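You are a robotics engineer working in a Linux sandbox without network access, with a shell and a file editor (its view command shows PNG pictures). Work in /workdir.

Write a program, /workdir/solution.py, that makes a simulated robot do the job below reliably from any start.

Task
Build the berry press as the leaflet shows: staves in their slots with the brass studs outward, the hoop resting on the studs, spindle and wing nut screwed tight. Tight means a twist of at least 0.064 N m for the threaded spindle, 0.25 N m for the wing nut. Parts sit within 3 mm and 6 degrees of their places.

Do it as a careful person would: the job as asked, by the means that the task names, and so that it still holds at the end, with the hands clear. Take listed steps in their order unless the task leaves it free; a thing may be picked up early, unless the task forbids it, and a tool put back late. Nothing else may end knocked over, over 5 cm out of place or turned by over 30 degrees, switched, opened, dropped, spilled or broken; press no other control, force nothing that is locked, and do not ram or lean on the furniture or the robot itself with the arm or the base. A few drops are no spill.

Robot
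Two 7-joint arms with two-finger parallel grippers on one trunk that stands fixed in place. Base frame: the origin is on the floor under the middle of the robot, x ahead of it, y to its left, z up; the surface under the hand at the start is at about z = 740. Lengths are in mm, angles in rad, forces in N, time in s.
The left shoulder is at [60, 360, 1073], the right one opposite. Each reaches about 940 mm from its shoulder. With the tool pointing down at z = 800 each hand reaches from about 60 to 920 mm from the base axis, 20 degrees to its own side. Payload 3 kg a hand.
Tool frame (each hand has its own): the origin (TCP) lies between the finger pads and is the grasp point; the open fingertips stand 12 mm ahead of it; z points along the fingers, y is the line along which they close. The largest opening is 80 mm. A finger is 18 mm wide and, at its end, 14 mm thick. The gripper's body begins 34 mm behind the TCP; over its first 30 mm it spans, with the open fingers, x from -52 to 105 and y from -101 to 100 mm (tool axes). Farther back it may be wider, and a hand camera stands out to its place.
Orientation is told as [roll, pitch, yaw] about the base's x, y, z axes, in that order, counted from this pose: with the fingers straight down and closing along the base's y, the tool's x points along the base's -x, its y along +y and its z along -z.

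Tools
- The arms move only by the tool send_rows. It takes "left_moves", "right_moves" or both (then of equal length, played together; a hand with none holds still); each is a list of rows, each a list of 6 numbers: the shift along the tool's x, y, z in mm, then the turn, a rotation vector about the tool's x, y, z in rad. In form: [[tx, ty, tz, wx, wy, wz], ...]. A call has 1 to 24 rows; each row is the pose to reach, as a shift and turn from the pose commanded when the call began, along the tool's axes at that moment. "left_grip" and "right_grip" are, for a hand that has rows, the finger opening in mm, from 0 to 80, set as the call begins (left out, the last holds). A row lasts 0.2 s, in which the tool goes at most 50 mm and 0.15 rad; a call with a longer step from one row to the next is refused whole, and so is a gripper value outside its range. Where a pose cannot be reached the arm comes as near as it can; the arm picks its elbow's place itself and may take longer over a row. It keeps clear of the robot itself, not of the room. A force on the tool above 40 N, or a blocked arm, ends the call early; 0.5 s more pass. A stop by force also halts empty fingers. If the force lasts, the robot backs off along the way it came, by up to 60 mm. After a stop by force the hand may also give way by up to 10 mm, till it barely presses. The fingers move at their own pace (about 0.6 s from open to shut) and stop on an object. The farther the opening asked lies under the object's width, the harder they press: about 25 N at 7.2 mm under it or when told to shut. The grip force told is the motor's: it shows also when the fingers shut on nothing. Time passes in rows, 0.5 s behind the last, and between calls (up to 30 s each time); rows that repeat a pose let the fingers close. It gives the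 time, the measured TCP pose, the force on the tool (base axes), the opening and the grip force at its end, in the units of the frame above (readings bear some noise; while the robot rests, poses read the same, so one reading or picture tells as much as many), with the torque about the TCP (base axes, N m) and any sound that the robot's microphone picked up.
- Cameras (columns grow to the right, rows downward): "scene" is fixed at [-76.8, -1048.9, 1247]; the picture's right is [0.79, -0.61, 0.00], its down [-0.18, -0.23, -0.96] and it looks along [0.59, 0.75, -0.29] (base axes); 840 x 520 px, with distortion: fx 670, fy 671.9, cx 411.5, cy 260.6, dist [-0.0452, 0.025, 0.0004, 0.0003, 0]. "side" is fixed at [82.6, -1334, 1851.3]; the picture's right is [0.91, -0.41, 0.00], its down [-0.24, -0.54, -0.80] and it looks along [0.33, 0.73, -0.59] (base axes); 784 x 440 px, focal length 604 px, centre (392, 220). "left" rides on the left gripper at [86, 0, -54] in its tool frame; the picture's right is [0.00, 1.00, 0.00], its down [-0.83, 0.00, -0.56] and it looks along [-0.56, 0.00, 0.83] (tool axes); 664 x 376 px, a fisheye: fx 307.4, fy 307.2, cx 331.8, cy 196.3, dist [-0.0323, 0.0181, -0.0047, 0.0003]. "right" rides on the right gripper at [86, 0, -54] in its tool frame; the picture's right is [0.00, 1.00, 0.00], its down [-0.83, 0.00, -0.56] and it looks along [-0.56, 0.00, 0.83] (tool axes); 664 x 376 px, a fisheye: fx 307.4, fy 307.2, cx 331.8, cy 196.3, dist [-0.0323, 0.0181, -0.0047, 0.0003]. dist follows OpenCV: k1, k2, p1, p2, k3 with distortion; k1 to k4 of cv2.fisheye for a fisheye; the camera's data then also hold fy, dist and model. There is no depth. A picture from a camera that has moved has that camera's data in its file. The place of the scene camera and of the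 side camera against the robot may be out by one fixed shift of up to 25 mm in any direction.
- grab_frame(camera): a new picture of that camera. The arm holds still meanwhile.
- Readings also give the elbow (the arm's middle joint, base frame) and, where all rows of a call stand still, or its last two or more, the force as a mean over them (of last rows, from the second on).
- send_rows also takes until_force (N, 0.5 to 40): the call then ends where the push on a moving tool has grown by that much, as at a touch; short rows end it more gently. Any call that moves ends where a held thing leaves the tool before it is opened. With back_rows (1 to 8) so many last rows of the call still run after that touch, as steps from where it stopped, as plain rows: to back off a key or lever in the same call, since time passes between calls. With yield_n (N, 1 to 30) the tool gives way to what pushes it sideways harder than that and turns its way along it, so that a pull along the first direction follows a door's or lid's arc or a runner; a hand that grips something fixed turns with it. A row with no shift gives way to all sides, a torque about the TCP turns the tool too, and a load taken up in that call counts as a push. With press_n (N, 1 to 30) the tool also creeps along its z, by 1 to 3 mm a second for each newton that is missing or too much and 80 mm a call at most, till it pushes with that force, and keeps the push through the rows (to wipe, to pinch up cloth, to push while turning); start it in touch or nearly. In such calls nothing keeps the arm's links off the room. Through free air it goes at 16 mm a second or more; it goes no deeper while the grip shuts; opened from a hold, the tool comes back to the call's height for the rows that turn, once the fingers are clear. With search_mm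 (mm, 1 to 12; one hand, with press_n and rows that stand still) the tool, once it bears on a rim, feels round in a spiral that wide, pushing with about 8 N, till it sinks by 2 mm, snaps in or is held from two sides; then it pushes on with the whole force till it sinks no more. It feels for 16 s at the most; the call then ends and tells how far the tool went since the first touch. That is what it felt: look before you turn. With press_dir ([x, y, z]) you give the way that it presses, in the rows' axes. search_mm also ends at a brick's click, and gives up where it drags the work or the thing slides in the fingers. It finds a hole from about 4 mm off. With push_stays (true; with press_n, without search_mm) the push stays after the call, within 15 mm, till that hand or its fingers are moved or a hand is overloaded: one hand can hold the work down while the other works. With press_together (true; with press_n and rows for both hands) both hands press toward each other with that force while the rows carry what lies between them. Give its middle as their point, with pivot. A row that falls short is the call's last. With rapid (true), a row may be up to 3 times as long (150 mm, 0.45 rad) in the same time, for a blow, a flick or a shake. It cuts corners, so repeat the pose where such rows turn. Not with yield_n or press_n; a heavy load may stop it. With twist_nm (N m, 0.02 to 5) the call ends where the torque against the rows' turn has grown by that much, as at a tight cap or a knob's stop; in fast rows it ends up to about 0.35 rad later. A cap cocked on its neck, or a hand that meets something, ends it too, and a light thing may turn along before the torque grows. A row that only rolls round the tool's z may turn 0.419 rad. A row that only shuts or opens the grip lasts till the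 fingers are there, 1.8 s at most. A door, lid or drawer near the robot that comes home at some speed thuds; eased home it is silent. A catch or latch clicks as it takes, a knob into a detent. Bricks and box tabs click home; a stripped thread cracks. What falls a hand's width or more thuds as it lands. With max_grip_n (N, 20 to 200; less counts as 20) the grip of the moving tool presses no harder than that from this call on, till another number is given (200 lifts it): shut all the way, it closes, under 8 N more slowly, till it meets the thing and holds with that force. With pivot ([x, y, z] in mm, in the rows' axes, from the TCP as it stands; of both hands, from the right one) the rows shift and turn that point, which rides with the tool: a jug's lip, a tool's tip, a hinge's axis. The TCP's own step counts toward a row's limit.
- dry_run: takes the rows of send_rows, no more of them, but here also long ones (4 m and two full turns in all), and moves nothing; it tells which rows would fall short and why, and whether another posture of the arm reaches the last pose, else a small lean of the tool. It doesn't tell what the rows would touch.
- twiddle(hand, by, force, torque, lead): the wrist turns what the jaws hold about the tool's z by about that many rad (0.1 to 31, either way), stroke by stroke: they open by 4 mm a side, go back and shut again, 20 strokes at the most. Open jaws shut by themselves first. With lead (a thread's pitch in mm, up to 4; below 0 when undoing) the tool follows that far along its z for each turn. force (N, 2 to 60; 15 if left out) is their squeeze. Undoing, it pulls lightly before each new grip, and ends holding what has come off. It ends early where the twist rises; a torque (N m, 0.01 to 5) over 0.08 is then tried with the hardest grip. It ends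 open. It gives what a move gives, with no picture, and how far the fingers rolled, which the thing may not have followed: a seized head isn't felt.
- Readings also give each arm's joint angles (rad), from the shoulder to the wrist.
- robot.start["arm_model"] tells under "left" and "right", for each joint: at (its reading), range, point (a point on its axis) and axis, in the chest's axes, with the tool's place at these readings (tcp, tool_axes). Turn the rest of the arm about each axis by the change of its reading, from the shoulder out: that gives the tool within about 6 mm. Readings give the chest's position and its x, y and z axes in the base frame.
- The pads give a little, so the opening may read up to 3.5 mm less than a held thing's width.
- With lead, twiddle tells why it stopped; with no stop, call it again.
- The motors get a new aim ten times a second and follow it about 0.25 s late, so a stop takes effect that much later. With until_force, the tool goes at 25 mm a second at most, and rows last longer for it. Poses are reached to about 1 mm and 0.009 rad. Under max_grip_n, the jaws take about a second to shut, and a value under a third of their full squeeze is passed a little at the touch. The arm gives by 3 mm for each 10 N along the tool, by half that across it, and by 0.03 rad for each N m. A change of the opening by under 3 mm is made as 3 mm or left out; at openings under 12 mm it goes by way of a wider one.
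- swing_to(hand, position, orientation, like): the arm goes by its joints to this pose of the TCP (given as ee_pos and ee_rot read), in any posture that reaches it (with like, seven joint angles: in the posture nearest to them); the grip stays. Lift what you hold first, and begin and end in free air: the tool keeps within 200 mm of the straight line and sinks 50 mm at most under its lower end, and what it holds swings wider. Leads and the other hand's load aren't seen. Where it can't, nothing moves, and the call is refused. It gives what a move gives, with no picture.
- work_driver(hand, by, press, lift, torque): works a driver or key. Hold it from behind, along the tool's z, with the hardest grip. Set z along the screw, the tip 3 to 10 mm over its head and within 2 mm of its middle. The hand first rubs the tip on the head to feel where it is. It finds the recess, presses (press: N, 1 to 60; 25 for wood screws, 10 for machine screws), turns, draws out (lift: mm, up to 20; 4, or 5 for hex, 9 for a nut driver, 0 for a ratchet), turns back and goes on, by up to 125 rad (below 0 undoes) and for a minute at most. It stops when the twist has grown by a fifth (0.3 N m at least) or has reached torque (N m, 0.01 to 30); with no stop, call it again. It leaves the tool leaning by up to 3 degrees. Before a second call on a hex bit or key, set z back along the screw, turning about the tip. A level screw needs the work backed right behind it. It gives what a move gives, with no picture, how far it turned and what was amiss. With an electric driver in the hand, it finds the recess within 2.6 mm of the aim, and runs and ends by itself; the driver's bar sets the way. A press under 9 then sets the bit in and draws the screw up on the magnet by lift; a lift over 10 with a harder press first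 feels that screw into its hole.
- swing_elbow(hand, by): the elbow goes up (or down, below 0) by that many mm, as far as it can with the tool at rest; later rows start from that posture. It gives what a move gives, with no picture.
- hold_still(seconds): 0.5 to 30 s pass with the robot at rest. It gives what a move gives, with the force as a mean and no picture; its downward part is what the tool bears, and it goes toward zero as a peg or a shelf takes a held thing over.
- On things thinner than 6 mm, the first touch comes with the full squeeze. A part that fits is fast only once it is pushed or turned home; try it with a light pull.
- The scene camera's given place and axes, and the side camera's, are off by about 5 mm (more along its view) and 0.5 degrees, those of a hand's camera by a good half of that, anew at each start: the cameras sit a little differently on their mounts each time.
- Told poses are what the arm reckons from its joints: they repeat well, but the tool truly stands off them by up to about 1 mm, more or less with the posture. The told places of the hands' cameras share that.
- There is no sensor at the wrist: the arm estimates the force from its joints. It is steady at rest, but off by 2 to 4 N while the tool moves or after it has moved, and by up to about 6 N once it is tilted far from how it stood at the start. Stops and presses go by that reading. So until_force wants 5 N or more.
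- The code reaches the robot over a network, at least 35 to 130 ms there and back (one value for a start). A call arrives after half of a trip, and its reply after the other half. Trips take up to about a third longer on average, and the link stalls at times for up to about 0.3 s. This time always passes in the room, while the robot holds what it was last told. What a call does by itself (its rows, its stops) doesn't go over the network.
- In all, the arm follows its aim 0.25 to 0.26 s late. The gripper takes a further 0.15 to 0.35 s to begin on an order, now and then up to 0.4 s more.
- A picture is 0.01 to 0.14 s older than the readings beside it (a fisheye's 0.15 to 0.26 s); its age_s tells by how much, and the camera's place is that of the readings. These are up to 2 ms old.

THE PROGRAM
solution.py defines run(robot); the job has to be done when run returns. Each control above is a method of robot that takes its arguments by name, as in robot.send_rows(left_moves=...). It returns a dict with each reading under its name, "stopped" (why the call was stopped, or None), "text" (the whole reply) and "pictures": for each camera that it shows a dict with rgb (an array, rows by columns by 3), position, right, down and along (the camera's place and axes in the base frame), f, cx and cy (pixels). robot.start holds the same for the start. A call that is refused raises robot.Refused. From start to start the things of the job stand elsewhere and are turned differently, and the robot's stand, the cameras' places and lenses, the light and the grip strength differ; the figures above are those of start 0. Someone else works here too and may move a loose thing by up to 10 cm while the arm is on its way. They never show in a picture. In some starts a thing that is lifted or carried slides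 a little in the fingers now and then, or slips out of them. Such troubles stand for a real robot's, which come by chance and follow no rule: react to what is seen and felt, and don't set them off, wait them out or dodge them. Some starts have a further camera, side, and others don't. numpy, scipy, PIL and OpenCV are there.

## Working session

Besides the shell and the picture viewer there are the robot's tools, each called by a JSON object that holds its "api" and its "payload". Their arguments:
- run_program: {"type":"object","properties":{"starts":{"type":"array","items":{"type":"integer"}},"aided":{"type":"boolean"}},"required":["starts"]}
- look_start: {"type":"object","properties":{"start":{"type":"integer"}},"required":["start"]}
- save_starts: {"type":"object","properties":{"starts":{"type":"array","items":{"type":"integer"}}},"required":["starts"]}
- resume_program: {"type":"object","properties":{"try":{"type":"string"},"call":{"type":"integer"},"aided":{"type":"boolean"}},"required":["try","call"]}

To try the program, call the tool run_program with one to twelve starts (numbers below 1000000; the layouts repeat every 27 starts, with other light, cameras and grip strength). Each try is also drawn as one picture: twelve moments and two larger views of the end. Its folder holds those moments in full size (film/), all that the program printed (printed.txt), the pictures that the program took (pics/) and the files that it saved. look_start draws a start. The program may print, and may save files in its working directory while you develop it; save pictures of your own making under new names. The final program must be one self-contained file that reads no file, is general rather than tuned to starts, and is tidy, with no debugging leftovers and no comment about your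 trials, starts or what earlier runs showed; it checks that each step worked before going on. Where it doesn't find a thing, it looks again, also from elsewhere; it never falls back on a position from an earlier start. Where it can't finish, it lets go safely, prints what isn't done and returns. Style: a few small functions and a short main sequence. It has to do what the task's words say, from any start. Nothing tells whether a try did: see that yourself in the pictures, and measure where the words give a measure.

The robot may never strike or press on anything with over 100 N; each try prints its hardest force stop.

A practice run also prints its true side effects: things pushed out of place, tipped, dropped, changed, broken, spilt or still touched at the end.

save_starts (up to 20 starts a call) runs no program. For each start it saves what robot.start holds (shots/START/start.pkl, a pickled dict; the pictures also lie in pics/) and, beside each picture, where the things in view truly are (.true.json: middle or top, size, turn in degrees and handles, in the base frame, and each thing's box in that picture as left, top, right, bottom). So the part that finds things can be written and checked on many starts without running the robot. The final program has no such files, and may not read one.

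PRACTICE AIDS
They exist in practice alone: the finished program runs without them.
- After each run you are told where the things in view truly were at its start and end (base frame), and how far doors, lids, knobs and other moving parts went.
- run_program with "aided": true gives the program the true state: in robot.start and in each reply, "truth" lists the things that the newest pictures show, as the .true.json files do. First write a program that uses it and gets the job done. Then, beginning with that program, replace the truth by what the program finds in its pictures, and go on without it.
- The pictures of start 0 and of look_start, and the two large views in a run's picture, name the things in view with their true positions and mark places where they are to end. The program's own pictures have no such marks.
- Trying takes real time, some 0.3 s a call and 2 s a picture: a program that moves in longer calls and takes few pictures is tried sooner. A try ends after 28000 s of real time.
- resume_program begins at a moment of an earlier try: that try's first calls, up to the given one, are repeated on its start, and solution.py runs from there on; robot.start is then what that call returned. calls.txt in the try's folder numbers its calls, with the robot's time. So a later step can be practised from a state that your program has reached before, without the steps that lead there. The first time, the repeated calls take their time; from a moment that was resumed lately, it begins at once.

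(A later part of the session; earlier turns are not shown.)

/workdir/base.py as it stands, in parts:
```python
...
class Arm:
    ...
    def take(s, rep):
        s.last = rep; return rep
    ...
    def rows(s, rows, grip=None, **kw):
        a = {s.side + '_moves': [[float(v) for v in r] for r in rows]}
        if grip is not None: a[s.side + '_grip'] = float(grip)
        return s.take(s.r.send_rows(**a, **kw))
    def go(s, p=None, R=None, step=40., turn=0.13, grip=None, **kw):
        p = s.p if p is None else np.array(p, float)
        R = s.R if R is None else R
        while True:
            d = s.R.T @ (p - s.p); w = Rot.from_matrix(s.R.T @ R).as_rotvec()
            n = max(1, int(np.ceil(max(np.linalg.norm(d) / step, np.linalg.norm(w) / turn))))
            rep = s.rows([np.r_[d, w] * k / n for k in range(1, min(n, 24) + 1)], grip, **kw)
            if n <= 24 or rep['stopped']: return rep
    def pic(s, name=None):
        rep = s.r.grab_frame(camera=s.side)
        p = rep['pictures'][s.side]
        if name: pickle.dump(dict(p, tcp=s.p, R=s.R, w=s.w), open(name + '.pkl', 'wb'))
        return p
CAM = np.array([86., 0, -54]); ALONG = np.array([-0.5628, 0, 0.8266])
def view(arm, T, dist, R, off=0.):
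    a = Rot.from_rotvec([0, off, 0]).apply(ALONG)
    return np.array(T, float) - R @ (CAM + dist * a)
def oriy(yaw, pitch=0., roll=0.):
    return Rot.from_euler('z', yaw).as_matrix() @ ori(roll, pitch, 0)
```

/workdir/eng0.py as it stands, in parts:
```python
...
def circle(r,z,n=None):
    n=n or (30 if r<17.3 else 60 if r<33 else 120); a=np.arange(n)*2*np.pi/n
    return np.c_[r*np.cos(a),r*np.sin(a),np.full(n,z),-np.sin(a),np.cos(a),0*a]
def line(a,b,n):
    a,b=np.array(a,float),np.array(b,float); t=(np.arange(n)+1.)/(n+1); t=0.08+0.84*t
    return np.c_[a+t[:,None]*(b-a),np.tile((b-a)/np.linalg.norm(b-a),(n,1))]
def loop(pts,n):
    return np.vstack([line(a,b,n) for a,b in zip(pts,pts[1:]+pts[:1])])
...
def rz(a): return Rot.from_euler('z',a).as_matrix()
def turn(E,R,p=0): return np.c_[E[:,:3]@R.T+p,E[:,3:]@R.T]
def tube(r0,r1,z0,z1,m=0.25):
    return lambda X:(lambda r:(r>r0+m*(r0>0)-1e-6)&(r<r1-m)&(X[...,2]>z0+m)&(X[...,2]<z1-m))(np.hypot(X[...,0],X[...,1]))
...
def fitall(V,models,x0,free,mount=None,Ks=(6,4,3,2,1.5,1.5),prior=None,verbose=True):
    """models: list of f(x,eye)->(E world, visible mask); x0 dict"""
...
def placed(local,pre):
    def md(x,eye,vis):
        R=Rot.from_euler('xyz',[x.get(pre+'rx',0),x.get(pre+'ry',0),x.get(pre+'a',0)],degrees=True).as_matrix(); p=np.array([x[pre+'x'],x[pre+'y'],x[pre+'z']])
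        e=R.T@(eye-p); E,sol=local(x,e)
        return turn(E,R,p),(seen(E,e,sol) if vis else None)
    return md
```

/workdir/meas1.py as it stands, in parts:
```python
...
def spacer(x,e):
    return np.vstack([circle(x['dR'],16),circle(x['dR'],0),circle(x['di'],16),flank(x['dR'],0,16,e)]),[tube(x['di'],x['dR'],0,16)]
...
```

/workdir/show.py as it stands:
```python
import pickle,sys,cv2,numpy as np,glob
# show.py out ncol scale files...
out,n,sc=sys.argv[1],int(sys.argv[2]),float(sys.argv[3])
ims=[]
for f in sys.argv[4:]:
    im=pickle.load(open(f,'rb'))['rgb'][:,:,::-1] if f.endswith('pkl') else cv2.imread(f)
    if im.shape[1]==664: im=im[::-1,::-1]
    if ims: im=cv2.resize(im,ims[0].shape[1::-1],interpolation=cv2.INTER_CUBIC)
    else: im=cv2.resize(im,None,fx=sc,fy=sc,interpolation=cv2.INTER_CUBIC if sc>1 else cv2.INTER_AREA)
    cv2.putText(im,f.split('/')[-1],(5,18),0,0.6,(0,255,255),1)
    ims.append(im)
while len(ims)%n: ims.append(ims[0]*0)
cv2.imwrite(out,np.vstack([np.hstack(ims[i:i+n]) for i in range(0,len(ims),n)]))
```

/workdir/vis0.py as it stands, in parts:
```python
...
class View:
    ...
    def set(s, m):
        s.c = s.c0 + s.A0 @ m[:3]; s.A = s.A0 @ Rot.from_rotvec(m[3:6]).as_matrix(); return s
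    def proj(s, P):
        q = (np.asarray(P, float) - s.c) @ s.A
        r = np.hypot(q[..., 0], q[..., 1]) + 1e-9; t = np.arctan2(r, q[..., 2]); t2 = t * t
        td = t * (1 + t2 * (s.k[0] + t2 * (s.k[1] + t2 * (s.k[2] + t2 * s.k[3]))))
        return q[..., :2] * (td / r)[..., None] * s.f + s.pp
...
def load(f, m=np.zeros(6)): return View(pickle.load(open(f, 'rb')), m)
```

View /workdir/v/a.png

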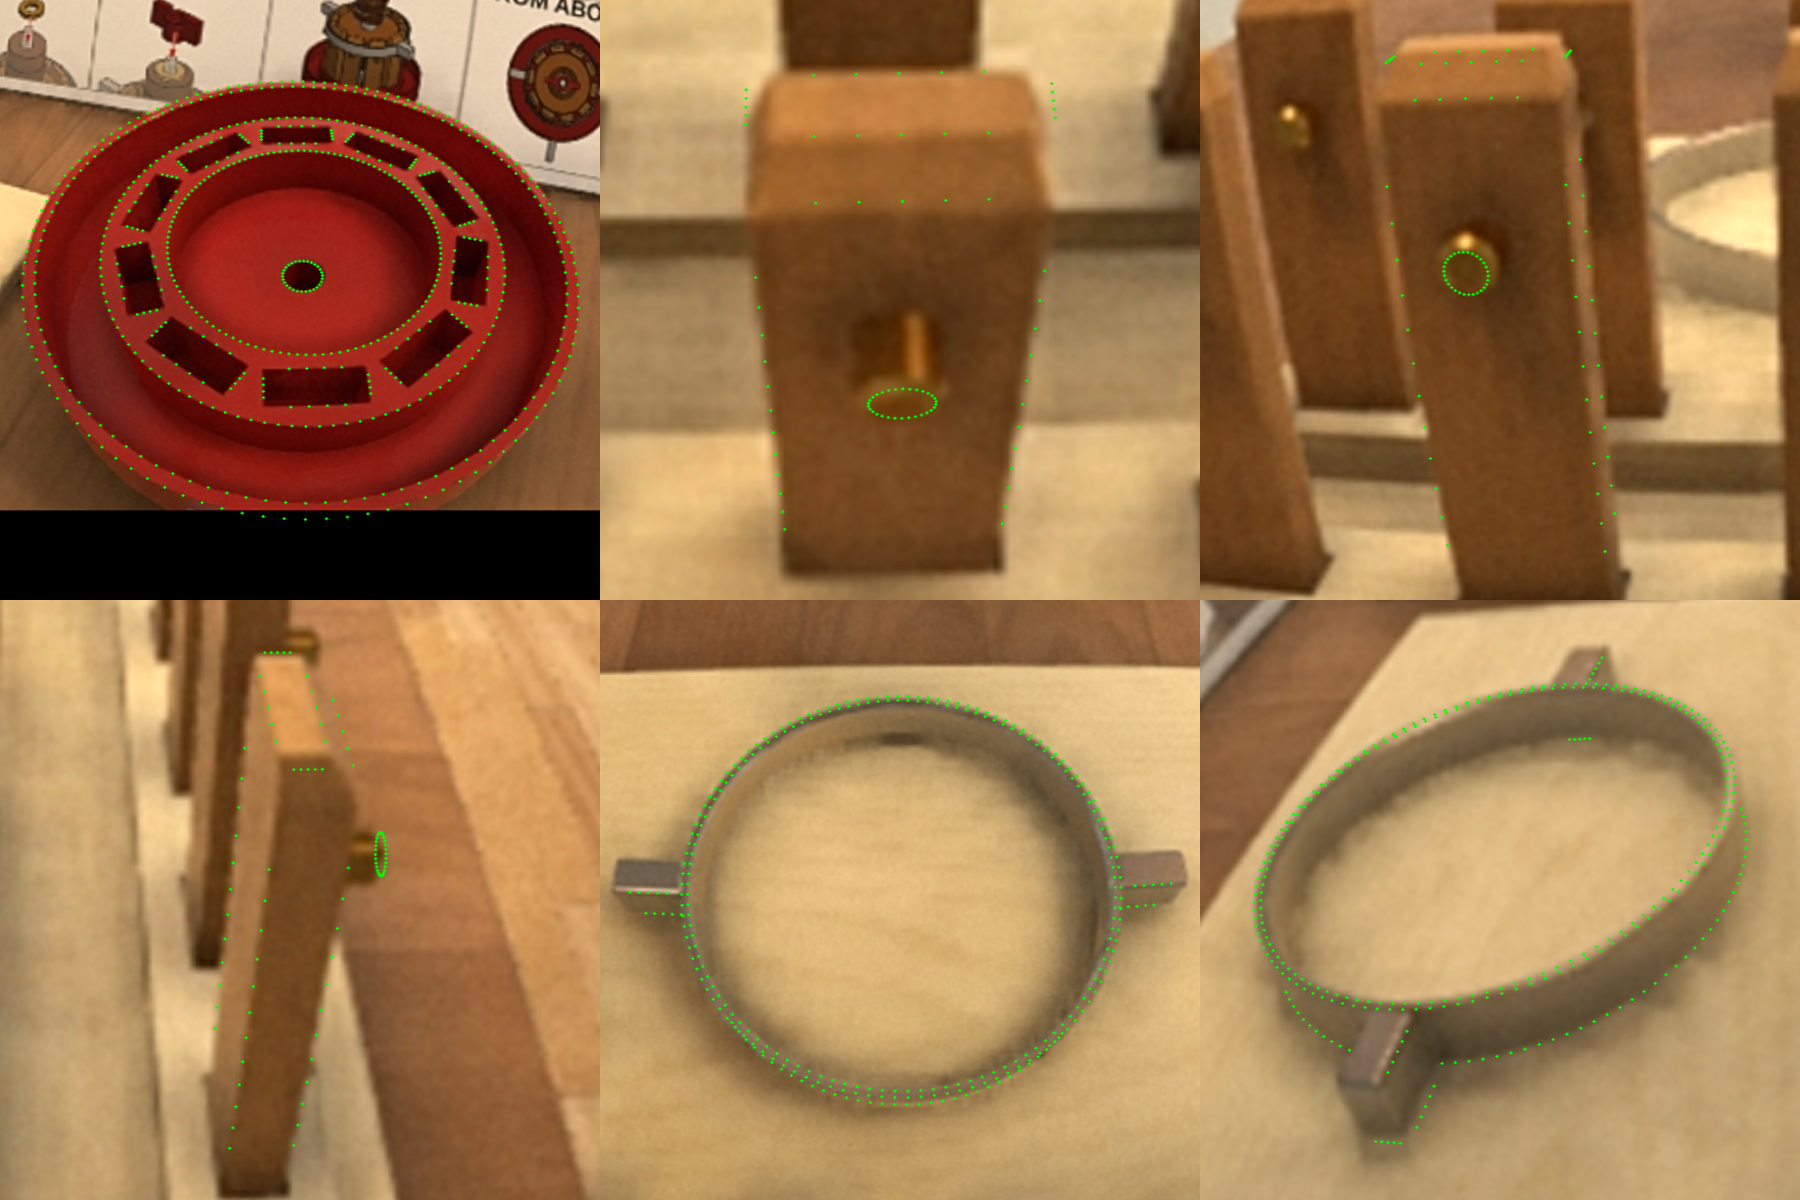

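```bash
cd /workdir
cat > exp3.py <<'E'
def run(robot):
    R = Arm(robot, 'right'); L = Arm(robot, 'left')
    def say(t, A, rep): print(t, A.p, A.last[A.side+'_ee_rot'], 'F', A.F, A.last[A.side+'_torque'], 'w', A.w, A.last[A.side+'_finger_force'], rep['stopped'], [l for l in rep['text'].split('\n') if not l.startswith(('left_','right_','chest','t:')) and 'joints allow' not in l])
    R.go([560, -150, 1000], oriy(0))
    Rm = oriy(-1.571, -1.0)
    rep = L.go(view(L, [540, -150, 1040], 300, Rm), Rm); say('L', L, rep)
    for i, (yaw, g) in enumerate(((0, 80), (0, 20), (1.571, 80), (1.571, 20))):
        R.go([560, -150, 1000], oriy(yaw), grip=g); R.go([560, -150, 1000], oriy(yaw))
        L.pic('g%d' % i); print(R.p, R.last['right_ee_rot'], R.w)
    L.go([550, 250, 1000], oriy(0))
    c = np.array([858.0, -41.8, 0]); a = np.radians(205); u = np.array([np.cos(a), np.sin(a), 0])
    Rm = oriy(a - np.pi / 2)
    p = c + 83.8 * u
    R.go(p + [0, 0, 830], Rm, grip=12); rep = R.go(p + [0, 0, 830], Rm); say('above', R, rep); R.pic('p0')
    rep = R.go(p + [0, 0, 792], Rm, until_force=8); say('down', R, rep)
    rep = R.rows([[0] * 6], grip=0); say('grip', R, rep); R.pic('p1')
    for k in range(4):
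        rep = R.go(R.p + [-50, 0, 0], Rm, step=15); say('drag', R, rep)
    R.pic('p2')
    rep = R.go(R.p + [0, 0, 10], Rm, step=15); say('lift', R, rep)
    rep = R.take(robot.hold_still(seconds=1)); say('hold', R, rep)
    robot.grab_frame(camera='scene')
    rep = R.go(R.p - [0, 0, 10], Rm, step=15); say('lower', R, rep)
    rep = R.rows([[0] * 6], grip=12); say('open', R, rep)
    R.go(R.p + [0, 0, 150], Rm)
    R.go([620, -42, 930], oriy(0)); R.go([620, -42, 930], oriy(0)); R.pic('p3')
E
cat base.py exp3.py > solution.py
```

```text
(no output)
```

{"api": "run_program", "payload": {"starts": [27]}}

```text
start 27: the program ran to its end; ended at 40 s after 35 calls; force stops 0; side effects: none; picture: runs/006_start27/film.png
truly, at the start (base frame, mm): berry press pan middle [842.0, -42.0, 767.0], turned -90.0 degrees; oak stave middle [605.0, 313.0, 800.0], turned -89.0 degrees; oak stave middle [606.0, 261.0, 800.0], turned -89.0 degrees; oak stave middle [607.0, 209.0, 800.0], turned -89.0 degrees; oak stave middle [608.0, 157.0, 800.0], turned -89.0 degrees; oak stave middle [609.0, 105.0, 800.0], turned -89.0 degrees; oak stave middle [665.0, 314.0, 800.0], turned -89.0 degrees; oak stave middle [666.0, 262.0, 800.0], turned -89.0 degrees; oak stave middle [667.0, 210.0, 800.0], turned -89.0 degrees; oak stave middle [668.0, 158.0, 800.0], turned -89.0 degrees; oak stave middle [669.0, 106.0, 800.0], turned -89.0 degrees; steel hoop middle [793.0, 212.0, 758.0], turned -89.0 degrees; strainer disc middle [835.0, -232.0, 761.0], turned -89.0 degrees; return spring middle [765.0, -495.0, 751.0], turned 4.0 degrees; pressure plate middle [640.0, -201.0, 765.0], turned -32.0 degrees; dark spacer middle [837.0, -335.0, 758.0], turned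 -89.0 degrees
truly, at the end (base frame, mm): berry press pan middle [644.0, -51.0, 767.0], turned -92.0 degrees; oak stave middle [605.0, 313.0, 800.0], turned -89.0 degrees; oak stave middle [606.0, 261.0, 800.0], turned -89.0 degrees; oak stave middle [607.0, 209.0, 800.0], turned -89.0 degrees; oak stave middle [608.0, 157.0, 800.0], turned -89.0 degrees; oak stave middle [609.0, 105.0, 800.0], turned -89.0 degrees; oak stave middle [665.0, 314.0, 800.0], turned -89.0 degrees; oak stave middle [666.0, 262.0, 800.0], turned -89.0 degrees; oak stave middle [667.0, 210.0, 800.0], turned -89.0 degrees; oak stave middle [668.0, 158.0, 800.0], turned -89.0 degrees; oak stave middle [669.0, 106.0, 800.0], turned -89.0 degrees; steel hoop middle [793.0, 212.0, 758.0], turned -89.0 degrees; strainer disc middle [835.0, -232.0, 761.0], turned -89.0 degrees; return spring middle [765.0, -495.0, 751.0], turned 4.0 degrees; pressure plate middle [640.0, -201.0, 765.0], turned -32.0 degrees; dark spacer middle [837.0, -335.0, 758.0], turned -89.0 degrees
L [ 539.8   57.9 1075.3] [0.01, -1.0, -1.58] F [-0.8  0.9  0.7] [0.18, 0.02, 0.14] w 80.0 0.0 None []
[ 559.6 -150.9 1000.2] [0.0, 0.0, 0.0] 80.0
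[ 560.3 -150.1  999.9] [0.0, 0.0, 0.0] 19.4
[ 560.1 -150.4 1000. ] [-0.002, -0.005, 1.569] 79.8
[ 560.  -150.3  999.9] [0.002, 0.002, 1.565] 19.4
above [781.9 -77.2 830.4] [-0.005, 0.0, 2.011] F [0.6 0.5 1.1] [-0.03, -0.18, 0.05] w 11.6 0.0 None []
down [781.5 -77.3 791.8] [0.005, -0.002, 2.004] F [ 0.5 -1.6 -0.2] [0.22, 0.07, -0.1] w 11.6 0.0 None []
grip [782.  -77.1 792.2] [0.001, 0.0, 2.025] F [-0.9 -2.3 -0.3] [0.29, -0.27, 0.75] w 3.2 40.1 None []
drag [737.  -79.7 791.8] [0.0, 0.0, 1.964] F [13.1 -2.6  0. ] [0.26, 0.22, -0.34] w 2.9 40.0 None []
drag [686.6 -80.7 792. ] [0.0, 0.002, 2.002] F [11.7 -3.9  0.3] [0.32, 0.05, -0.89] w 3.5 40.3 None []
drag [636.9 -82.  791.9] [-0.002, 0.002, 2.002] F [10.8 -3.3  0.3] [0.36, -0.17, -0.48] w 3.2 39.3 None []
drag [587.6 -83.1 792.2] [0.0, -0.002, 2.011] F [13.3 -3.4 -0.3] [0.42, 0.2, -0.62] w 2.9 40.6 None []
lift [582.9 -82.8 795.4] [0.012, -0.007, 2.013] F [  8.   -1.5 -15.5] [0.09, 0.17, -0.66] w 2.9 39.8 None []
hold [582.9 -82.7 795.5] [0.012, -0.007, 2.013] F [  7.4  -1.7 -15.2] [0.11, 0.16, -0.66] w 2.9 40.2 None []
lower [581.9 -82.6 792.7] [0.0, 0.004, 2.011] F [-3.7 -5.3 -0.2] [0.08, -0.09, -0.53] w 2.9 39.9 None []
open [581.9 -82.7 792.7] [0.0, 0.003, 2.009] F [ 0.6 -1.  -1.1] [0.35, 0.0, 0.13] w 11.9 0.0 None []
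```

```bash
cd /workdir; cat > g.py <<'E'
from eng0 import *
x,y=pickle.load(open('x3.pkl','rb')); mL=np.array([y['m%d'%i] for i in range(6)])*[1,1,1,.003,.003,.003]
ims=[]
for f,yaw,p in (('g0',0,[559.6,-150.9,1000.2]),('g3',1.565,[560,-150.3,999.9])):
    v=load(f'runs/006_start27/{f}.pkl',mL)
    res=0.35; a=np.arange(-150,150,res); b=np.arange(-200,40,res)
    P=np.stack(np.broadcast_arrays(p[0]+a[None,:]*-1,p[1]+0*a[None,:],p[2]-b[:,None]),-1)
    uv=v.proj(P).astype(np.float32); im=cv2.remap(v.rgb[:,:,::-1],uv[...,0],uv[...,1],cv2.INTER_CUBIC)
    for t in range(-140,150,20):
        u=int((t+150)/res); cv2.line(im,(u,0),(u,im.shape[0]),(0,255,0) if t else (0,0,255),1); cv2.putText(im,str(t),(u+2,12),0,.45,(0,255,255))
    for t in range(-200,40,20):
        u=int((t+200)/res); cv2.line(im,(0,u),(im.shape[1],u),(0,255,0) if t else (0,0,255),1); cv2.putText(im,str(t),(2,u-2),0,.45,(0,255,255))
    ims.append(im); print(v.c-p)
cv2.imwrite('v/a.png',np.hstack(ims))
E
python3 g.py
```

```text
[-18.276 300.205  33.836]
[-18.676 299.605  34.136]
```

View /workdir/v/a.png

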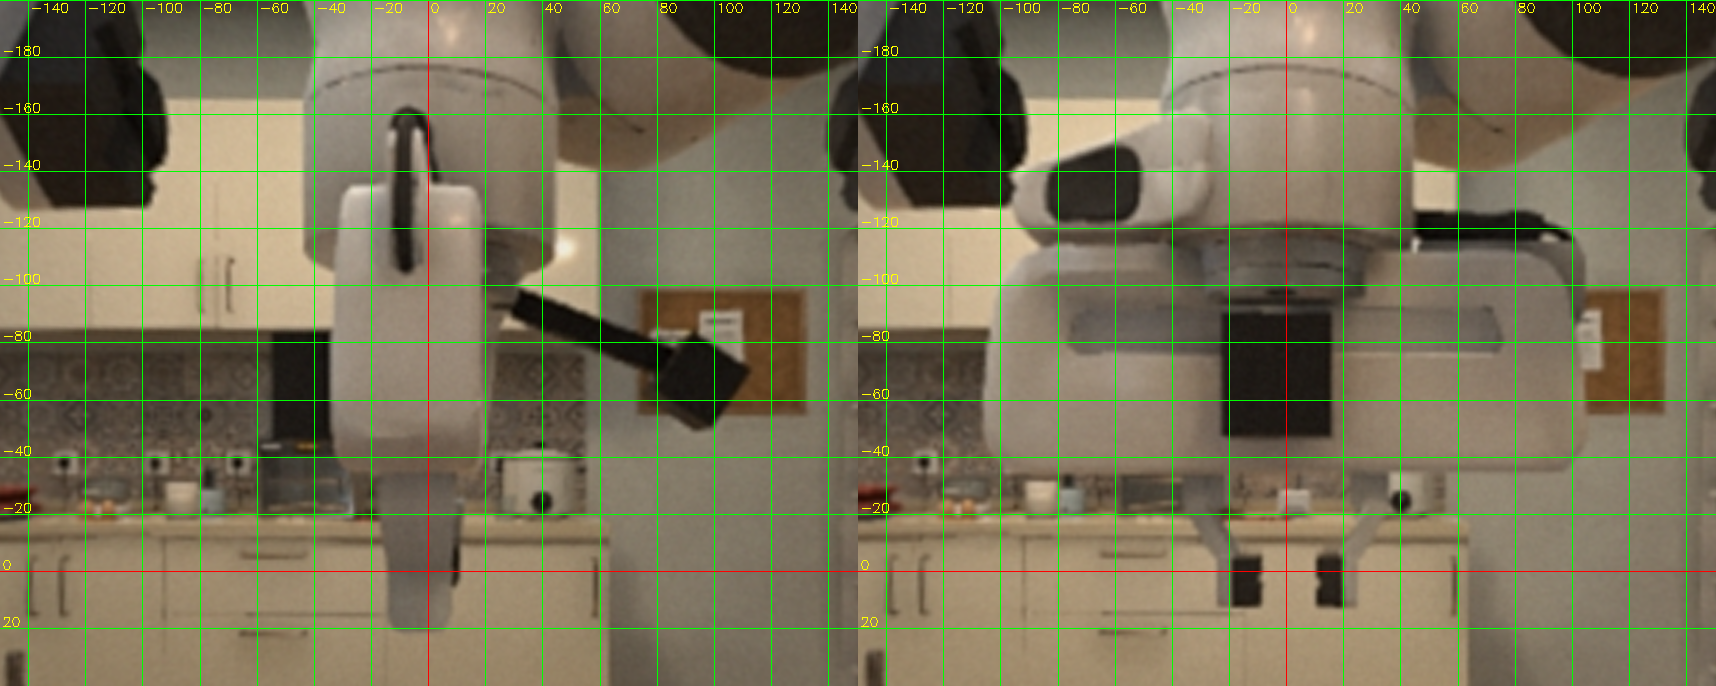

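```bash
cd /workdir
cat > e4head.py <<'E'
def pan(x,e):
    E=[circle(85.7,54),circle(81.8,54),circle(61.8,52.2),circle(41.4,52.2),circle(6.4,33.3)]
    a,b,w=45.5,56.4,13
    for k in range(10):
        E.append(turn(loop([[a,-w,52.2],[b,-w,52.2],[b,w,52.2],[a,w,52.2]],4),rz(np.radians(18+36*k))))
    return np.vstack(E),[tube(81.8,85.7,20,54),tube(41.4,45.5,20,52.2),tube(56.4,61.8,20,52.2)]
MT={'right':np.array([6.53,-.54,10.07,-.0066,.004,-.0022]),'left':np.array([2.53,1.6,.94,.0035,-.0026,.0004])}
def say(t, A, rep): print(t, rep['t'], A.p, A.last[A.side+'_ee_rot'], 'F', A.F, A.last[A.side+'_torque'], 'w', A.w, A.last[A.side+'_finger_force'], rep['stopped'], [l for l in rep['text'].split('\n') if not l.startswith(('left_','right_','chest','t:')) and 'joints allow' not in l])
def shot(A,name):
    p=A.pic(name); p=dict(p,tcp=A.p,R=A.R,w=A.w); v=View(p); v.c0=A.p+A.R@CAM; return v.set(MT[A.side])
def findpan(A,name,x=659.5,y=-50.5,a=-2):
    v=shot(A,name)
    X=fitall([v],[placed(pan,'P')],dict(Px=x,Py=y,Pz=740,Pa=a),['Px','Py','Pz','Pa'])
    return np.array([X['Px'],X['Py'],X['Pz']]),X['Pa']
E
cat > exp4.py <<'E'
def run(robot):
    R = Arm(robot, 'right'); L = Arm(robot, 'left')
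    c,a=findpan(R,'pan0')
    Rm=oriy(0)
    for d in ([0,0,0],[.3,0,0],[.3,0,0],[.3,0,0],[.3,0,0],[-.3,0,0],[-.3,0,0],[-.3,0,0],[-.3,0,0],[0,.3,0],[0,.3,0],[0,.3,0],[0,-1,0],[0,1,0],[0,0,5],[0,0,5],[0,0,-5],[0,0,-5],[0,0,0],[0,0,0]):
        rep=R.rows([list(d)+[0,0,0]]); print(d,R.p,rep['right_ee_rot'],R.F)
    s=np.array([849.0,-410.8,0])
    R.go([700,-300,960],Rm); R.go(s+[0,0,950],Rm,grip=40); say('over',R,R.go(s+[0,0,950],Rm)); shot(R,'s0')
    say('down',R,R.go(s+[0,0,905],Rm,step=15)); say('down',R,R.go(s+[0,0,905],Rm))
    say('grip',R,R.rows([[0]*6],grip=0)); shot(R,'s1')
    say('lift',R,R.go(R.p+[0,0,60],Rm,step=15)); say('hold',R,R.take(robot.hold_still(seconds=1))); shot(R,'s2')
    R.go([c[0],c[1],965],Rm); say('pan',R,R.go([c[0],c[1],935],Rm)); say('pan',R,R.go([c[0],c[1],935],Rm))
    c,a=findpan(R,'pan1')
E
(cat base.py; sed 1d vis0.py; sed 1d eng0.py; cat e4head.py) > lib0.py; cat lib0.py exp4.py > solution.py; tail -2 runs/006_start27/calls.txt
```

```text
34 40.0 s send_rows
35 40.0 s grab_frame
```

{"api": "resume_program", "payload": {"try": "006_start27", "call": 35}}

```text
start 27: the program ran to its end; ended at 70 s after 36 calls; force stops 0; side effects: bp spindle is still touched; picture: runs/007_start27/film.png
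truly, at the start (base frame, mm): berry press pan middle [842.0, -42.0, 767.0], turned -90.0 degrees; oak stave middle [605.0, 313.0, 800.0], turned -89.0 degrees; oak stave middle [606.0, 261.0, 800.0], turned -89.0 degrees; oak stave middle [607.0, 209.0, 800.0], turned -89.0 degrees; oak stave middle [608.0, 157.0, 800.0], turned -89.0 degrees; oak stave middle [609.0, 105.0, 800.0], turned -89.0 degrees; oak stave middle [665.0, 314.0, 800.0], turned -89.0 degrees; oak stave middle [666.0, 262.0, 800.0], turned -89.0 degrees; oak stave middle [667.0, 210.0, 800.0], turned -89.0 degrees; oak stave middle [668.0, 158.0, 800.0], turned -89.0 degrees; oak stave middle [669.0, 106.0, 800.0], turned -89.0 degrees; steel hoop middle [793.0, 212.0, 758.0], turned -89.0 degrees; strainer disc middle [835.0, -232.0, 761.0], turned -89.0 degrees; return spring middle [765.0, -495.0, 751.0], turned 4.0 degrees; pressure plate middle [640.0, -201.0, 765.0], turned -32.0 degrees; dark spacer middle [837.0, -335.0, 758.0], turned -89.0 degrees
truly, at the end (base frame, mm): berry press pan middle [644.0, -51.0, 767.0], turned -92.0 degrees; oak stave middle [605.0, 313.0, 800.0], turned -89.0 degrees; oak stave middle [606.0, 261.0, 800.0], turned -89.0 degrees; oak stave middle [607.0, 209.0, 800.0], turned -89.0 degrees; oak stave middle [608.0, 157.0, 800.0], turned -89.0 degrees; oak stave middle [609.0, 105.0, 800.0], turned -89.0 degrees; oak stave middle [665.0, 314.0, 800.0], turned -89.0 degrees; oak stave middle [666.0, 262.0, 800.0], turned -89.0 degrees; oak stave middle [667.0, 210.0, 800.0], turned -89.0 degrees; oak stave middle [668.0, 158.0, 800.0], turned -89.0 degrees; oak stave middle [669.0, 106.0, 800.0], turned -89.0 degrees; steel hoop middle [793.0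, 212.0, 758.0], turned -89.0 degrees; strainer disc middle [835.0, -232.0, 761.0], turned -89.0 degrees; return spring middle [765.0, -495.0, 751.0], turned 4.0 degrees; pressure plate middle [640.0, -201.0, 765.0], turned -32.0 degrees; dark spacer middle [837.0, -335.0, 758.0], turned -89.0 degrees
Px=659.65(0.04) Py=-50.24(0.02) Pz=740.30(0.05) Pa=-1.90(0.05) med 0.137 674
[0, 0, 0] [620.1 -41.9 930. ] [0.002, -0.004, 0.0] [ 0.3 -0.6 -0.3]
[0.3, 0, 0] [620.1 -41.9 929.9] [0.002, -0.004, 0.0] [ 0.6 -0.6 -0.5]
[0.3, 0, 0] [620.  -41.9 929.9] [0.002, -0.004, 0.0] [ 0.5 -0.5 -0.3]
[0.3, 0, 0] [620.  -41.9 929.9] [0.002, -0.004, 0.0] [ 0.6 -0.5 -0.3]
[0.3, 0, 0] [619.  -41.2 929.5] [0.002, -0.004, 0.0] [ 1.2 -0.5 -0.8]
[-0.3, 0, 0] [619.1 -41.2 929.6] [0.002, -0.004, 0.0] [ 1.3 -0.6 -0.9]
[-0.3, 0, 0] [620.1 -42.  929.7] [0.002, -0.004, 0.0] [ 0.9  1.2 -1.5]
[-0.3, 0, 0] [620.  -42.  929.6] [0.002, -0.004, 0.0] [ 0.9  1.1 -1.4]
[-0.3, 0, 0] [620.  -42.  929.6] [0.002, -0.004, 0.0] [ 1.   1.3 -1.4]
[0, 0.3, 0] [620.  -42.  929.6] [0.002, -0.004, 0.0] [ 0.9  1.1 -1.3]
[0, 0.3, 0] [620.7 -40.8 929.7] [0.002, -0.004, 0.0] [ 0.4  0.3 -0.4]
[0, 0.3, 0] [620.6 -40.9 929.7] [0.002, -0.004, 0.0] [ 0.3  0.4 -0.3]
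[0, -1, 0] [619.8 -41.9 929.4] [0.002, -0.004, 0.0] [ 1.1 -0.5 -0.6]
[0, 1, 0] [620.4 -41.  929.8] [0.002, -0.004, 0.0] [ 0.  -1.4  0.5]
[0, 0, 5] [620.5 -41.  925.5] [0.002, -0.004, 0.0] [-0.9 -0.3  0.1]
[0, 0, 5] [620.5 -40.6 920.3] [0.002, -0.004, 0.0] [ 0.4 -1.8 -0.3]
[0, 0, -5] [620.4 -41.  925.2] [0.002, -0.004, 0.0] [ 1.  -0.4 -1.1]
[0, 0, -5] [620.4 -40.6 929.8] [0.002, -0.004, 0.0] [-0.4  0.2 -0.5]
[0, 0, 0] [620.5 -40.6 929.9] [0.002, -0.004, 0.0] [-0.5  0.3 -0.4]
[0, 0, 0] [620.5 -40.6 929.9] [0.002, -0.004, 0.0] [-0.6  0.2 -0.5]
over 59.5 [ 849.5 -410.5  950.5] [0.003, -0.004, 0.004] F [-0.9 -0.8 -0.9] [0.12, -0.23, -0.07] w 40.0 0.1 None []
down 60.9 [ 848.4 -410.3  904.8] [0.002, -0.002, 0.004] F [ 0.2 -0.2  0.6] [0.15, -0.1, 0.29] w 40.0 0.1 None []
down 61.6 [ 849.3 -411.   904.8] [-0.005, 0.004, -0.005] F [-0.8 -0.1 -0.3] [-0.13, -0.12, 0.09] w 40.0 0.2 None []
grip 62.8 [ 849.4 -411.   904.8] [-0.005, 0.004, -0.005] F [-0.6  0.  -0.2] [-0.13, -0.11, 0.1] w 11.6 40.3 None []
lift 64.2 [ 849.7 -411.4  965.3] [0.003, -0.002, -0.005] F [-0.1 -1.6 -1.8] [0.15, 0.06, -0.03] w 11.6 39.8 None []
hold 65.7 [ 849.6 -411.3  965. ] [0.002, -0.002, -0.005] F [-0.4 -1.8 -2.2] [0.16, -0.01, -0.04] w 11.6 39.8 None []
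pan 69.2 [659.5 -49.7 935.1] [0.0, -0.002, 0.0] F [-0.6 -1.2 -0.4] [0.19, -0.13, 0.13] w 11.6 40.0 None []
pan 70.0 [659.3 -49.7 934.7] [-0.002, 0.0, 0.0] F [-0.3 -1.9 -1. ] [0.29, -0.09, 0.01] w 11.6 40.3 None []
Px=659.58(0.03) Py=-50.01(0.02) Pz=740.11(0.05) Pa=-1.90(0.04) med 0.149 661
```

```bash
cd /workdir; cat > exp5.py <<'E'
def run(robot):
    R = Arm(robot, 'right')
    cum=np.zeros(6); ref={}
    def log(tag):
        v=shot(R,None); v0=View(v.pic).set(MT['right'])
        X=fitall([v0],[placed(pan,'P')],dict(Px=659.5,Py=-50.5,Pz=740,Pa=-2),['Px','Py','Pz','Pa'],verbose=False,Ks=(4,2,1.5))
        if not ref: ref.update(c=v0.c0,A=v0.A0,p=R.p)
        w=Rot.from_matrix(v0.A0@ref['A'].T).as_rotvec()
        print(tag,np.round(cum[:3]*[-1,1,-1],1),np.round(cum[3:]*[-1,1,-1]*1000,1),'tcp',np.round(R.p-ref['p'],1),R.last['right_ee_rot'],'cam',np.round(v0.c0-ref['c'],1),np.round(w*1000,1),'pan',np.round([X['Px']-659.5,X['Py']+50,X['Pz']-740],2),np.round(R.q*1000).astype(int))
    log('0')
    for k in range(10):
        d=np.array([.3,0,0,0,0,0]); cum+=d; R.rows([d]); log('x')
    for k in range(6):
        d=np.array([-.3,0,0,0,0,0]); cum+=d; R.rows([d]); log('x')
    for k in range(8):
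        d=np.array([0,.25,0,0,0,0]); cum+=d; R.rows([d+[0,0,-6,0,0,0],d+[0,0,-3,0,0,0],d]); log('yb')
    for k in range(8):
        d=np.array([0,0,0,0,.002,0]); cum+=d; R.rows([d]); log('ry')
    R.take(robot.hold_still(seconds=3)); log('hold')
E
cat lib0.py exp5.py > solution.py
```

```text
(no output)
```

{"api": "resume_program", "payload": {"try": "006_start27", "call": 35}}

```text
start 27: the program ran to its end; ended at 78 s after 67 calls; force stops 0; side effects: none; picture: runs/008_start27/film.png
truly, at the start (base frame, mm): berry press pan middle [842.0, -42.0, 767.0], turned -90.0 degrees; oak stave middle [605.0, 313.0, 800.0], turned -89.0 degrees; oak stave middle [606.0, 261.0, 800.0], turned -89.0 degrees; oak stave middle [607.0, 209.0, 800.0], turned -89.0 degrees; oak stave middle [608.0, 157.0, 800.0], turned -89.0 degrees; oak stave middle [609.0, 105.0, 800.0], turned -89.0 degrees; oak stave middle [665.0, 314.0, 800.0], turned -89.0 degrees; oak stave middle [666.0, 262.0, 800.0], turned -89.0 degrees; oak stave middle [667.0, 210.0, 800.0], turned -89.0 degrees; oak stave middle [668.0, 158.0, 800.0], turned -89.0 degrees; oak stave middle [669.0, 106.0, 800.0], turned -89.0 degrees; steel hoop middle [793.0, 212.0, 758.0], turned -89.0 degrees; strainer disc middle [835.0, -232.0, 761.0], turned -89.0 degrees; return spring middle [765.0, -495.0, 751.0], turned 4.0 degrees; pressure plate middle [640.0, -201.0, 765.0], turned -32.0 degrees; dark spacer middle [837.0, -335.0, 758.0], turned -89.0 degrees
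truly, at the end (base frame, mm): berry press pan middle [644.0, -51.0, 767.0], turned -92.0 degrees; oak stave middle [605.0, 313.0, 800.0], turned -89.0 degrees; oak stave middle [606.0, 261.0, 800.0], turned -89.0 degrees; oak stave middle [607.0, 209.0, 800.0], turned -89.0 degrees; oak stave middle [608.0, 157.0, 800.0], turned -89.0 degrees; oak stave middle [609.0, 105.0, 800.0], turned -89.0 degrees; oak stave middle [665.0, 314.0, 800.0], turned -89.0 degrees; oak stave middle [666.0, 262.0, 800.0], turned -89.0 degrees; oak stave middle [667.0, 210.0, 800.0], turned -89.0 degrees; oak stave middle [668.0, 158.0, 800.0], turned -89.0 degrees; oak stave middle [669.0, 106.0, 800.0], turned -89.0 degrees; steel hoop middle [793.0, 212.0, 758.0], turned -89.0 degrees; strainer disc middle [835.0, -232.0, 761.0], turned -89.0 degrees; return spring middle [765.0, -495.0, 751.0], turned 4.0 degrees; pressure plate middle [640.0, -201.0, 765.0], turned -32.0 degrees; dark spacer middle [837.0, -335.0, 758.0], turned -89.0 degrees
0.1] pan [ 0.86 -0.64 -0.64] [ 471  443   51 1836  -30  860  538]
yb [-1.2  1.  -0. ] [-0.  0. -0.] tcp [-0.8  0.9  0.8] [0.002, -0.003, 0.0] cam [-0.8  1.   0.6] [ 0.   0.5 -0.1] pan [ 1.08 -0.47  0.23] [ 471  442   51 1836  -30  860  539]
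yb [-1.2  1.2 -0. ] [-0.  0. -0.] tcp [-1.   1.   0.4] [0.002, -0.003, 0.0] cam [-1.   1.1  0.2] [-0.   0.6  0. ] pan [ 0.79 -0.55 -0.22] [ 471  442   52 1836  -30  860  539]
yb [-1.2  1.5 -0. ] [-0.  0. -0.] tcp [-0.9  1.1  0.8] [0.002, -0.003, 0.0] cam [-0.9  1.2  0.7] [-0.   0.5  0. ] pan [ 0.88 -0.46 -0.28] [ 471  442   52 1836  -30  860  539]
yb [-1.2  1.8 -0. ] [-0.  0. -0.] tcp [-0.8  1.4  0.4] [0.002, -0.003, 0.0] cam [-0.7  1.5  0.2] [-0.1  0.6  0. ] pan [ 0.56 -0.71 -0.73] [ 471  443   52 1834  -30  860  539]
yb [-1.2  2.  -0. ] [-0.  0. -0.] tcp [-0.6  1.6  0.2] [0.002, -0.003, 0.0] cam [-0.6  1.6  0.3] [-0.3  0.8 -0. ] pan [ 0.83 -0.45 -0.45] [ 471  443   52 1834  -31  860  539]
ry [-1.2  2.  -0. ] [-0.  2. -0.] tcp [-0.6  1.8  0.5] [0.007, 0.004, -0.002] cam [-0.3  1.6  1. ] [ 5.2  7.8 -0.2] pan [0.39 0.   0.16] [ 468  445   56 1829  -23  867  532]
ry [-1.2  2.  -0. ] [-0.  4. -0.] tcp [-0.7  1.8  0.5] [0.005, 0.003, 0.0] cam [-0.4  1.6  1. ] [ 4.8  7.7 -0. ] pan [ 0.77 -0.42  0.14] [ 468  445   56 1831  -23  867  532]
ry [-1.2  2.  -0. ] [-0.  6. -0.] tcp [-0.7  2.   0.6] [-0.002, 0.008, 0.0] cam [-0.2  2.2  1.6] [-2.7 12.1  0.1] pan [ 0.32 -0.57  0.03] [ 469  449   54 1822  -28  880  538]
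ry [-1.2  2.  -0. ] [-0.  8. -0.] tcp [-0.6  1.9  0.5] [-0.002, 0.008, 0.0] cam [-0.1  2.2  1.5] [-2.4 12.3 -0. ] pan [ 0.76 -0.27  0.25] [ 469  449   54 1822  -26  880  538]
ry [-1.2  2.  -0. ] [-0. 10. -0.] tcp [-0.6  1.9  0.5] [-0.002, 0.008, 0.0] cam [-0.2  2.2  1.5] [-2.4 12.2  0.1] pan [ 0.67 -0.26  0.24] [ 469  449   54 1822  -26  880  538]
ry [-1.2  2.  -0. ] [-0. 12. -0.] tcp [-0.6  1.8  0.5] [0.003, 0.016, 0.0] cam [0.4 1.5 2.1] [ 2.3 20.2  0. ] pan [ 0.76 -0.67 -0.06] [ 466  450   58 1819  -17  887  529]
ry [-1.2  2.  -0. ] [-0. 14. -0.] tcp [-0.5  1.9  0.5] [0.003, 0.016, 0.0] cam [0.4 1.6 2.1] [ 2.2 19.6  0.1] pan [ 0.79 -0.58  0.19] [ 466  450   58 1819  -19  885  531]
ry [-1.2  2.  -0. ] [-0. 16. -0.] tcp [-0.5  1.9  0.5] [0.003, 0.016, 0.0] cam [0.4 1.6 2.1] [ 2.2 19.6  0.1] pan [ 0.81 -0.59  0.19] [ 466  450   58 1819  -19  885  529]
hold [-1.2  2.  -0. ] [-0. 16. -0.] tcp [-0.5  1.9  0.5] [0.003, 0.016, 0.0] cam [0.4 1.6 2.1] [ 2.2 19.6  0.1] pan [ 0.8  -0.58  0.18] [ 466  450   58 1819  -19  885  531]
```

```bash
cd /workdir; head -22 runs/008_start27/printed.txt
```

```text
0 [-0.  0. -0.] [-0.  0. -0.] tcp [0. 0. 0.] [0.002, -0.003, 0.0] cam [0. 0. 0.] [0. 0. 0.] pan [ 1.   -0.47  0.3 ] [ 471  443   51 1836  -30  860  536]
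x [-0.3  0.  -0. ] [-0.  0. -0.] tcp [-0.1  0.   0. ] [0.002, -0.003, 0.0] cam [0. 0. 0.] [0. 0. 0.] pan [ 0.99 -0.45  0.25] [ 471  443   51 1836  -30  860  536]
x [-0.6  0.  -0. ] [-0.  0. -0.] tcp [0. 0. 0.] [0.002, -0.003, 0.0] cam [0. 0. 0.] [0. 0. 0.] pan [ 0.99 -0.46  0.26] [ 471  443   51 1836  -30  860  536]
x [-0.9  0.  -0. ] [-0.  0. -0.] tcp [-0.1  0.   0. ] [0.002, -0.003, 0.0] cam [0. 0. 0.] [0. 0. 0.] pan [ 1.   -0.45  0.25] [ 471  443   51 1836  -30  860  536]
x [-1.2  0.  -0. ] [-0.  0. -0.] tcp [-0.9  0.6 -0.1] [0.002, -0.003, 0.0] cam [-1.1  0.4  0. ] [0.4 0.3 0. ] pan [ 0.8  -0.59  0.24] [ 473  442   51 1838  -30  859  538]
x [-1.5  0.  -0. ] [-0.  0. -0.] tcp [-0.8  0.5 -0.1] [0.002, -0.003, 0.0] cam [-1.   0.3  0. ] [0.3 0.4 0. ] pan [ 0.77 -0.63  0.21] [ 473  442   51 1838  -30  859  538]
x [-1.8  0.  -0. ] [-0.  0. -0.] tcp [-0.8  0.5 -0.1] [0.002, -0.003, 0.0] cam [-1.   0.3  0. ] [0.3 0.4 0. ] pan [ 0.78 -0.62  0.2 ] [ 473  442   51 1838  -30  859  538]
x [-2.1  0.  -0. ] [-0.  0. -0.] tcp [-1.8  0.3  0.9] [0.002, -0.003, 0.0] cam [-1.9  0.2  0.7] [0.3 0.2 0. ] pan [ 1.4  -0.34  0.94] [ 473  438   51 1843  -30  859  538]
x [-2.4  0.  -0. ] [-0.  0. -0.] tcp [-1.7  0.2  0.8] [0.002, -0.003, 0.0] cam [-1.8  0.1  0.6] [ 0.2  0.4 -0.1] pan [ 0.88 -0.48  0.13] [ 473  438   51 1841  -30  859  538]
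x [-2.7  0.  -0. ] [-0.  0. -0.] tcp [-1.7  0.3  0.8] [0.002, -0.003, 0.0] cam [-1.8  0.1  0.6] [ 0.3  0.4 -0.1] pan [ 0.87 -0.48  0.09] [ 473  438   51 1841  -30  859  538]
x [-3.  0. -0.] [-0.  0. -0.] tcp [-2.7  0.9  0.8] [0.002, -0.003, 0.0] cam [-2.8  0.9  0.7] [0.4 0.1 0.2] pan [ 0.84 -0.2   0.21] [ 473  436   51 1845  -30  857  539]
x [-2.7  0.  -0. ] [-0.  0. -0.] tcp [-2.7  0.8  0.8] [0.002, -0.003, 0.0] cam [-2.7  0.9  0.7] [0.4 0.4 0.1] pan [ 0.86 -0.14  0.24] [ 473  436   51 1845  -30  859  539]
x [-2.4  0.  -0. ] [-0.  0. -0.] tcp [-1.7 -0.1  0.7] [0.002, -0.003, 0.0] cam [-1.9  0.1  0.6] [ 0.3  0.5 -0.3] pan [ 0.76 -0.58 -0.01] [ 473  438   51 1841  -30  859  538]
x [-2.1  0.  -0. ] [-0.  0. -0.] tcp [-1.7 -0.1  0.7] [0.002, -0.003, 0.0] cam [-2.   0.1  0.6] [ 0.3  0.4 -0.3] pan [ 0.71 -0.48  0.15] [ 473  438   51 1843  -30  859  538]
x [-1.8  0.  -0. ] [-0.  0. -0.] tcp [-1.7 -0.1  0.7] [0.002, -0.003, 0.0] cam [-2.   0.1  0.6] [ 0.3  0.3 -0.2] pan [ 0.73 -0.48  0.16] [ 473  438   51 1843  -30  859  538]
x [-1.5  0.  -0. ] [-0.  0. -0.] tcp [-1.7 -0.1  0.7] [0.002, -0.003, 0.0] cam [-1.9  0.1  0.6] [ 0.3  0.4 -0.3] pan [ 0.81 -0.48  0.16] [ 473  438   51 1843  -30  859  538]
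x [-1.2  0.  -0. ] [-0.  0. -0.] tcp [-0.5  0.4  0.7] [0.002, -0.003, 0.0] cam [-0.4  0.3  0.6] [-0.   0.4 -0.3] pan [ 0.74 -0.9   0.03] [ 471  442   51 1836  -30  860  538]
yb [-1.2  0.2 -0. ] [-0.  0. -0.] tcp [-0.3  0.6  0.2] [0.002, -0.003, 0.0] cam [-0.4  0.3  0.1] [-0.1  0.6 -0.3] pan [ 0.9  -0.67  0.03] [ 471  443   51 1836  -30  860  538]
yb [-1.2  0.5 -0. ] [-0.  0. -0.] tcp [-0.6  0.9  0.7] [0.002, -0.003, 0.0] cam [-0.6  0.6  0.6] [-0.1  0.4 -0.2] pan [ 1.21 -0.74  0.19] [ 471  442   51 1836  -30  860  538]
yb [-1.2  0.8 -0. ] [-0.  0. -0.] tcp [-0.4  0.9  0.1] [0.002, -0.003, 0.0] cam [-0.5  0.6  0.2] [ 0.1  0.8 -0.1] pan [ 0.86 -0.64 -0.64] [ 471  443   51 1836  -30  860  538]
yb [-1.2  1.  -0. ] [-0.  0. -0.] tcp [-0.8  0.9  0.8] [0.002, -0.003, 0.0] cam [-0.8  1.   0.6] [ 0.   0.5 -0.1] pan [ 1.08 -0.47  0.23] [ 471  442   51 1836  -30  860  539]
yb [-1.2  1.2 -0. ] [-0.  0. -0.] tcp [-1.   1.   0.4] [0.002, -0.003, 0.0] cam [-1.   1.1  0.2] [-0.   0.6  0. ] pan [ 0.79 -0.55 -0.22] [ 471  442   52 1836  -30  860  539]
```

```bash
cd /workdir
D=runs/007_start27; python3 show.py v/a.png 2 1.2 $D/s0.pkl $D/s1.pkl $D/s2.pkl $D/pan1.pkl
```

```text
(no output)
```

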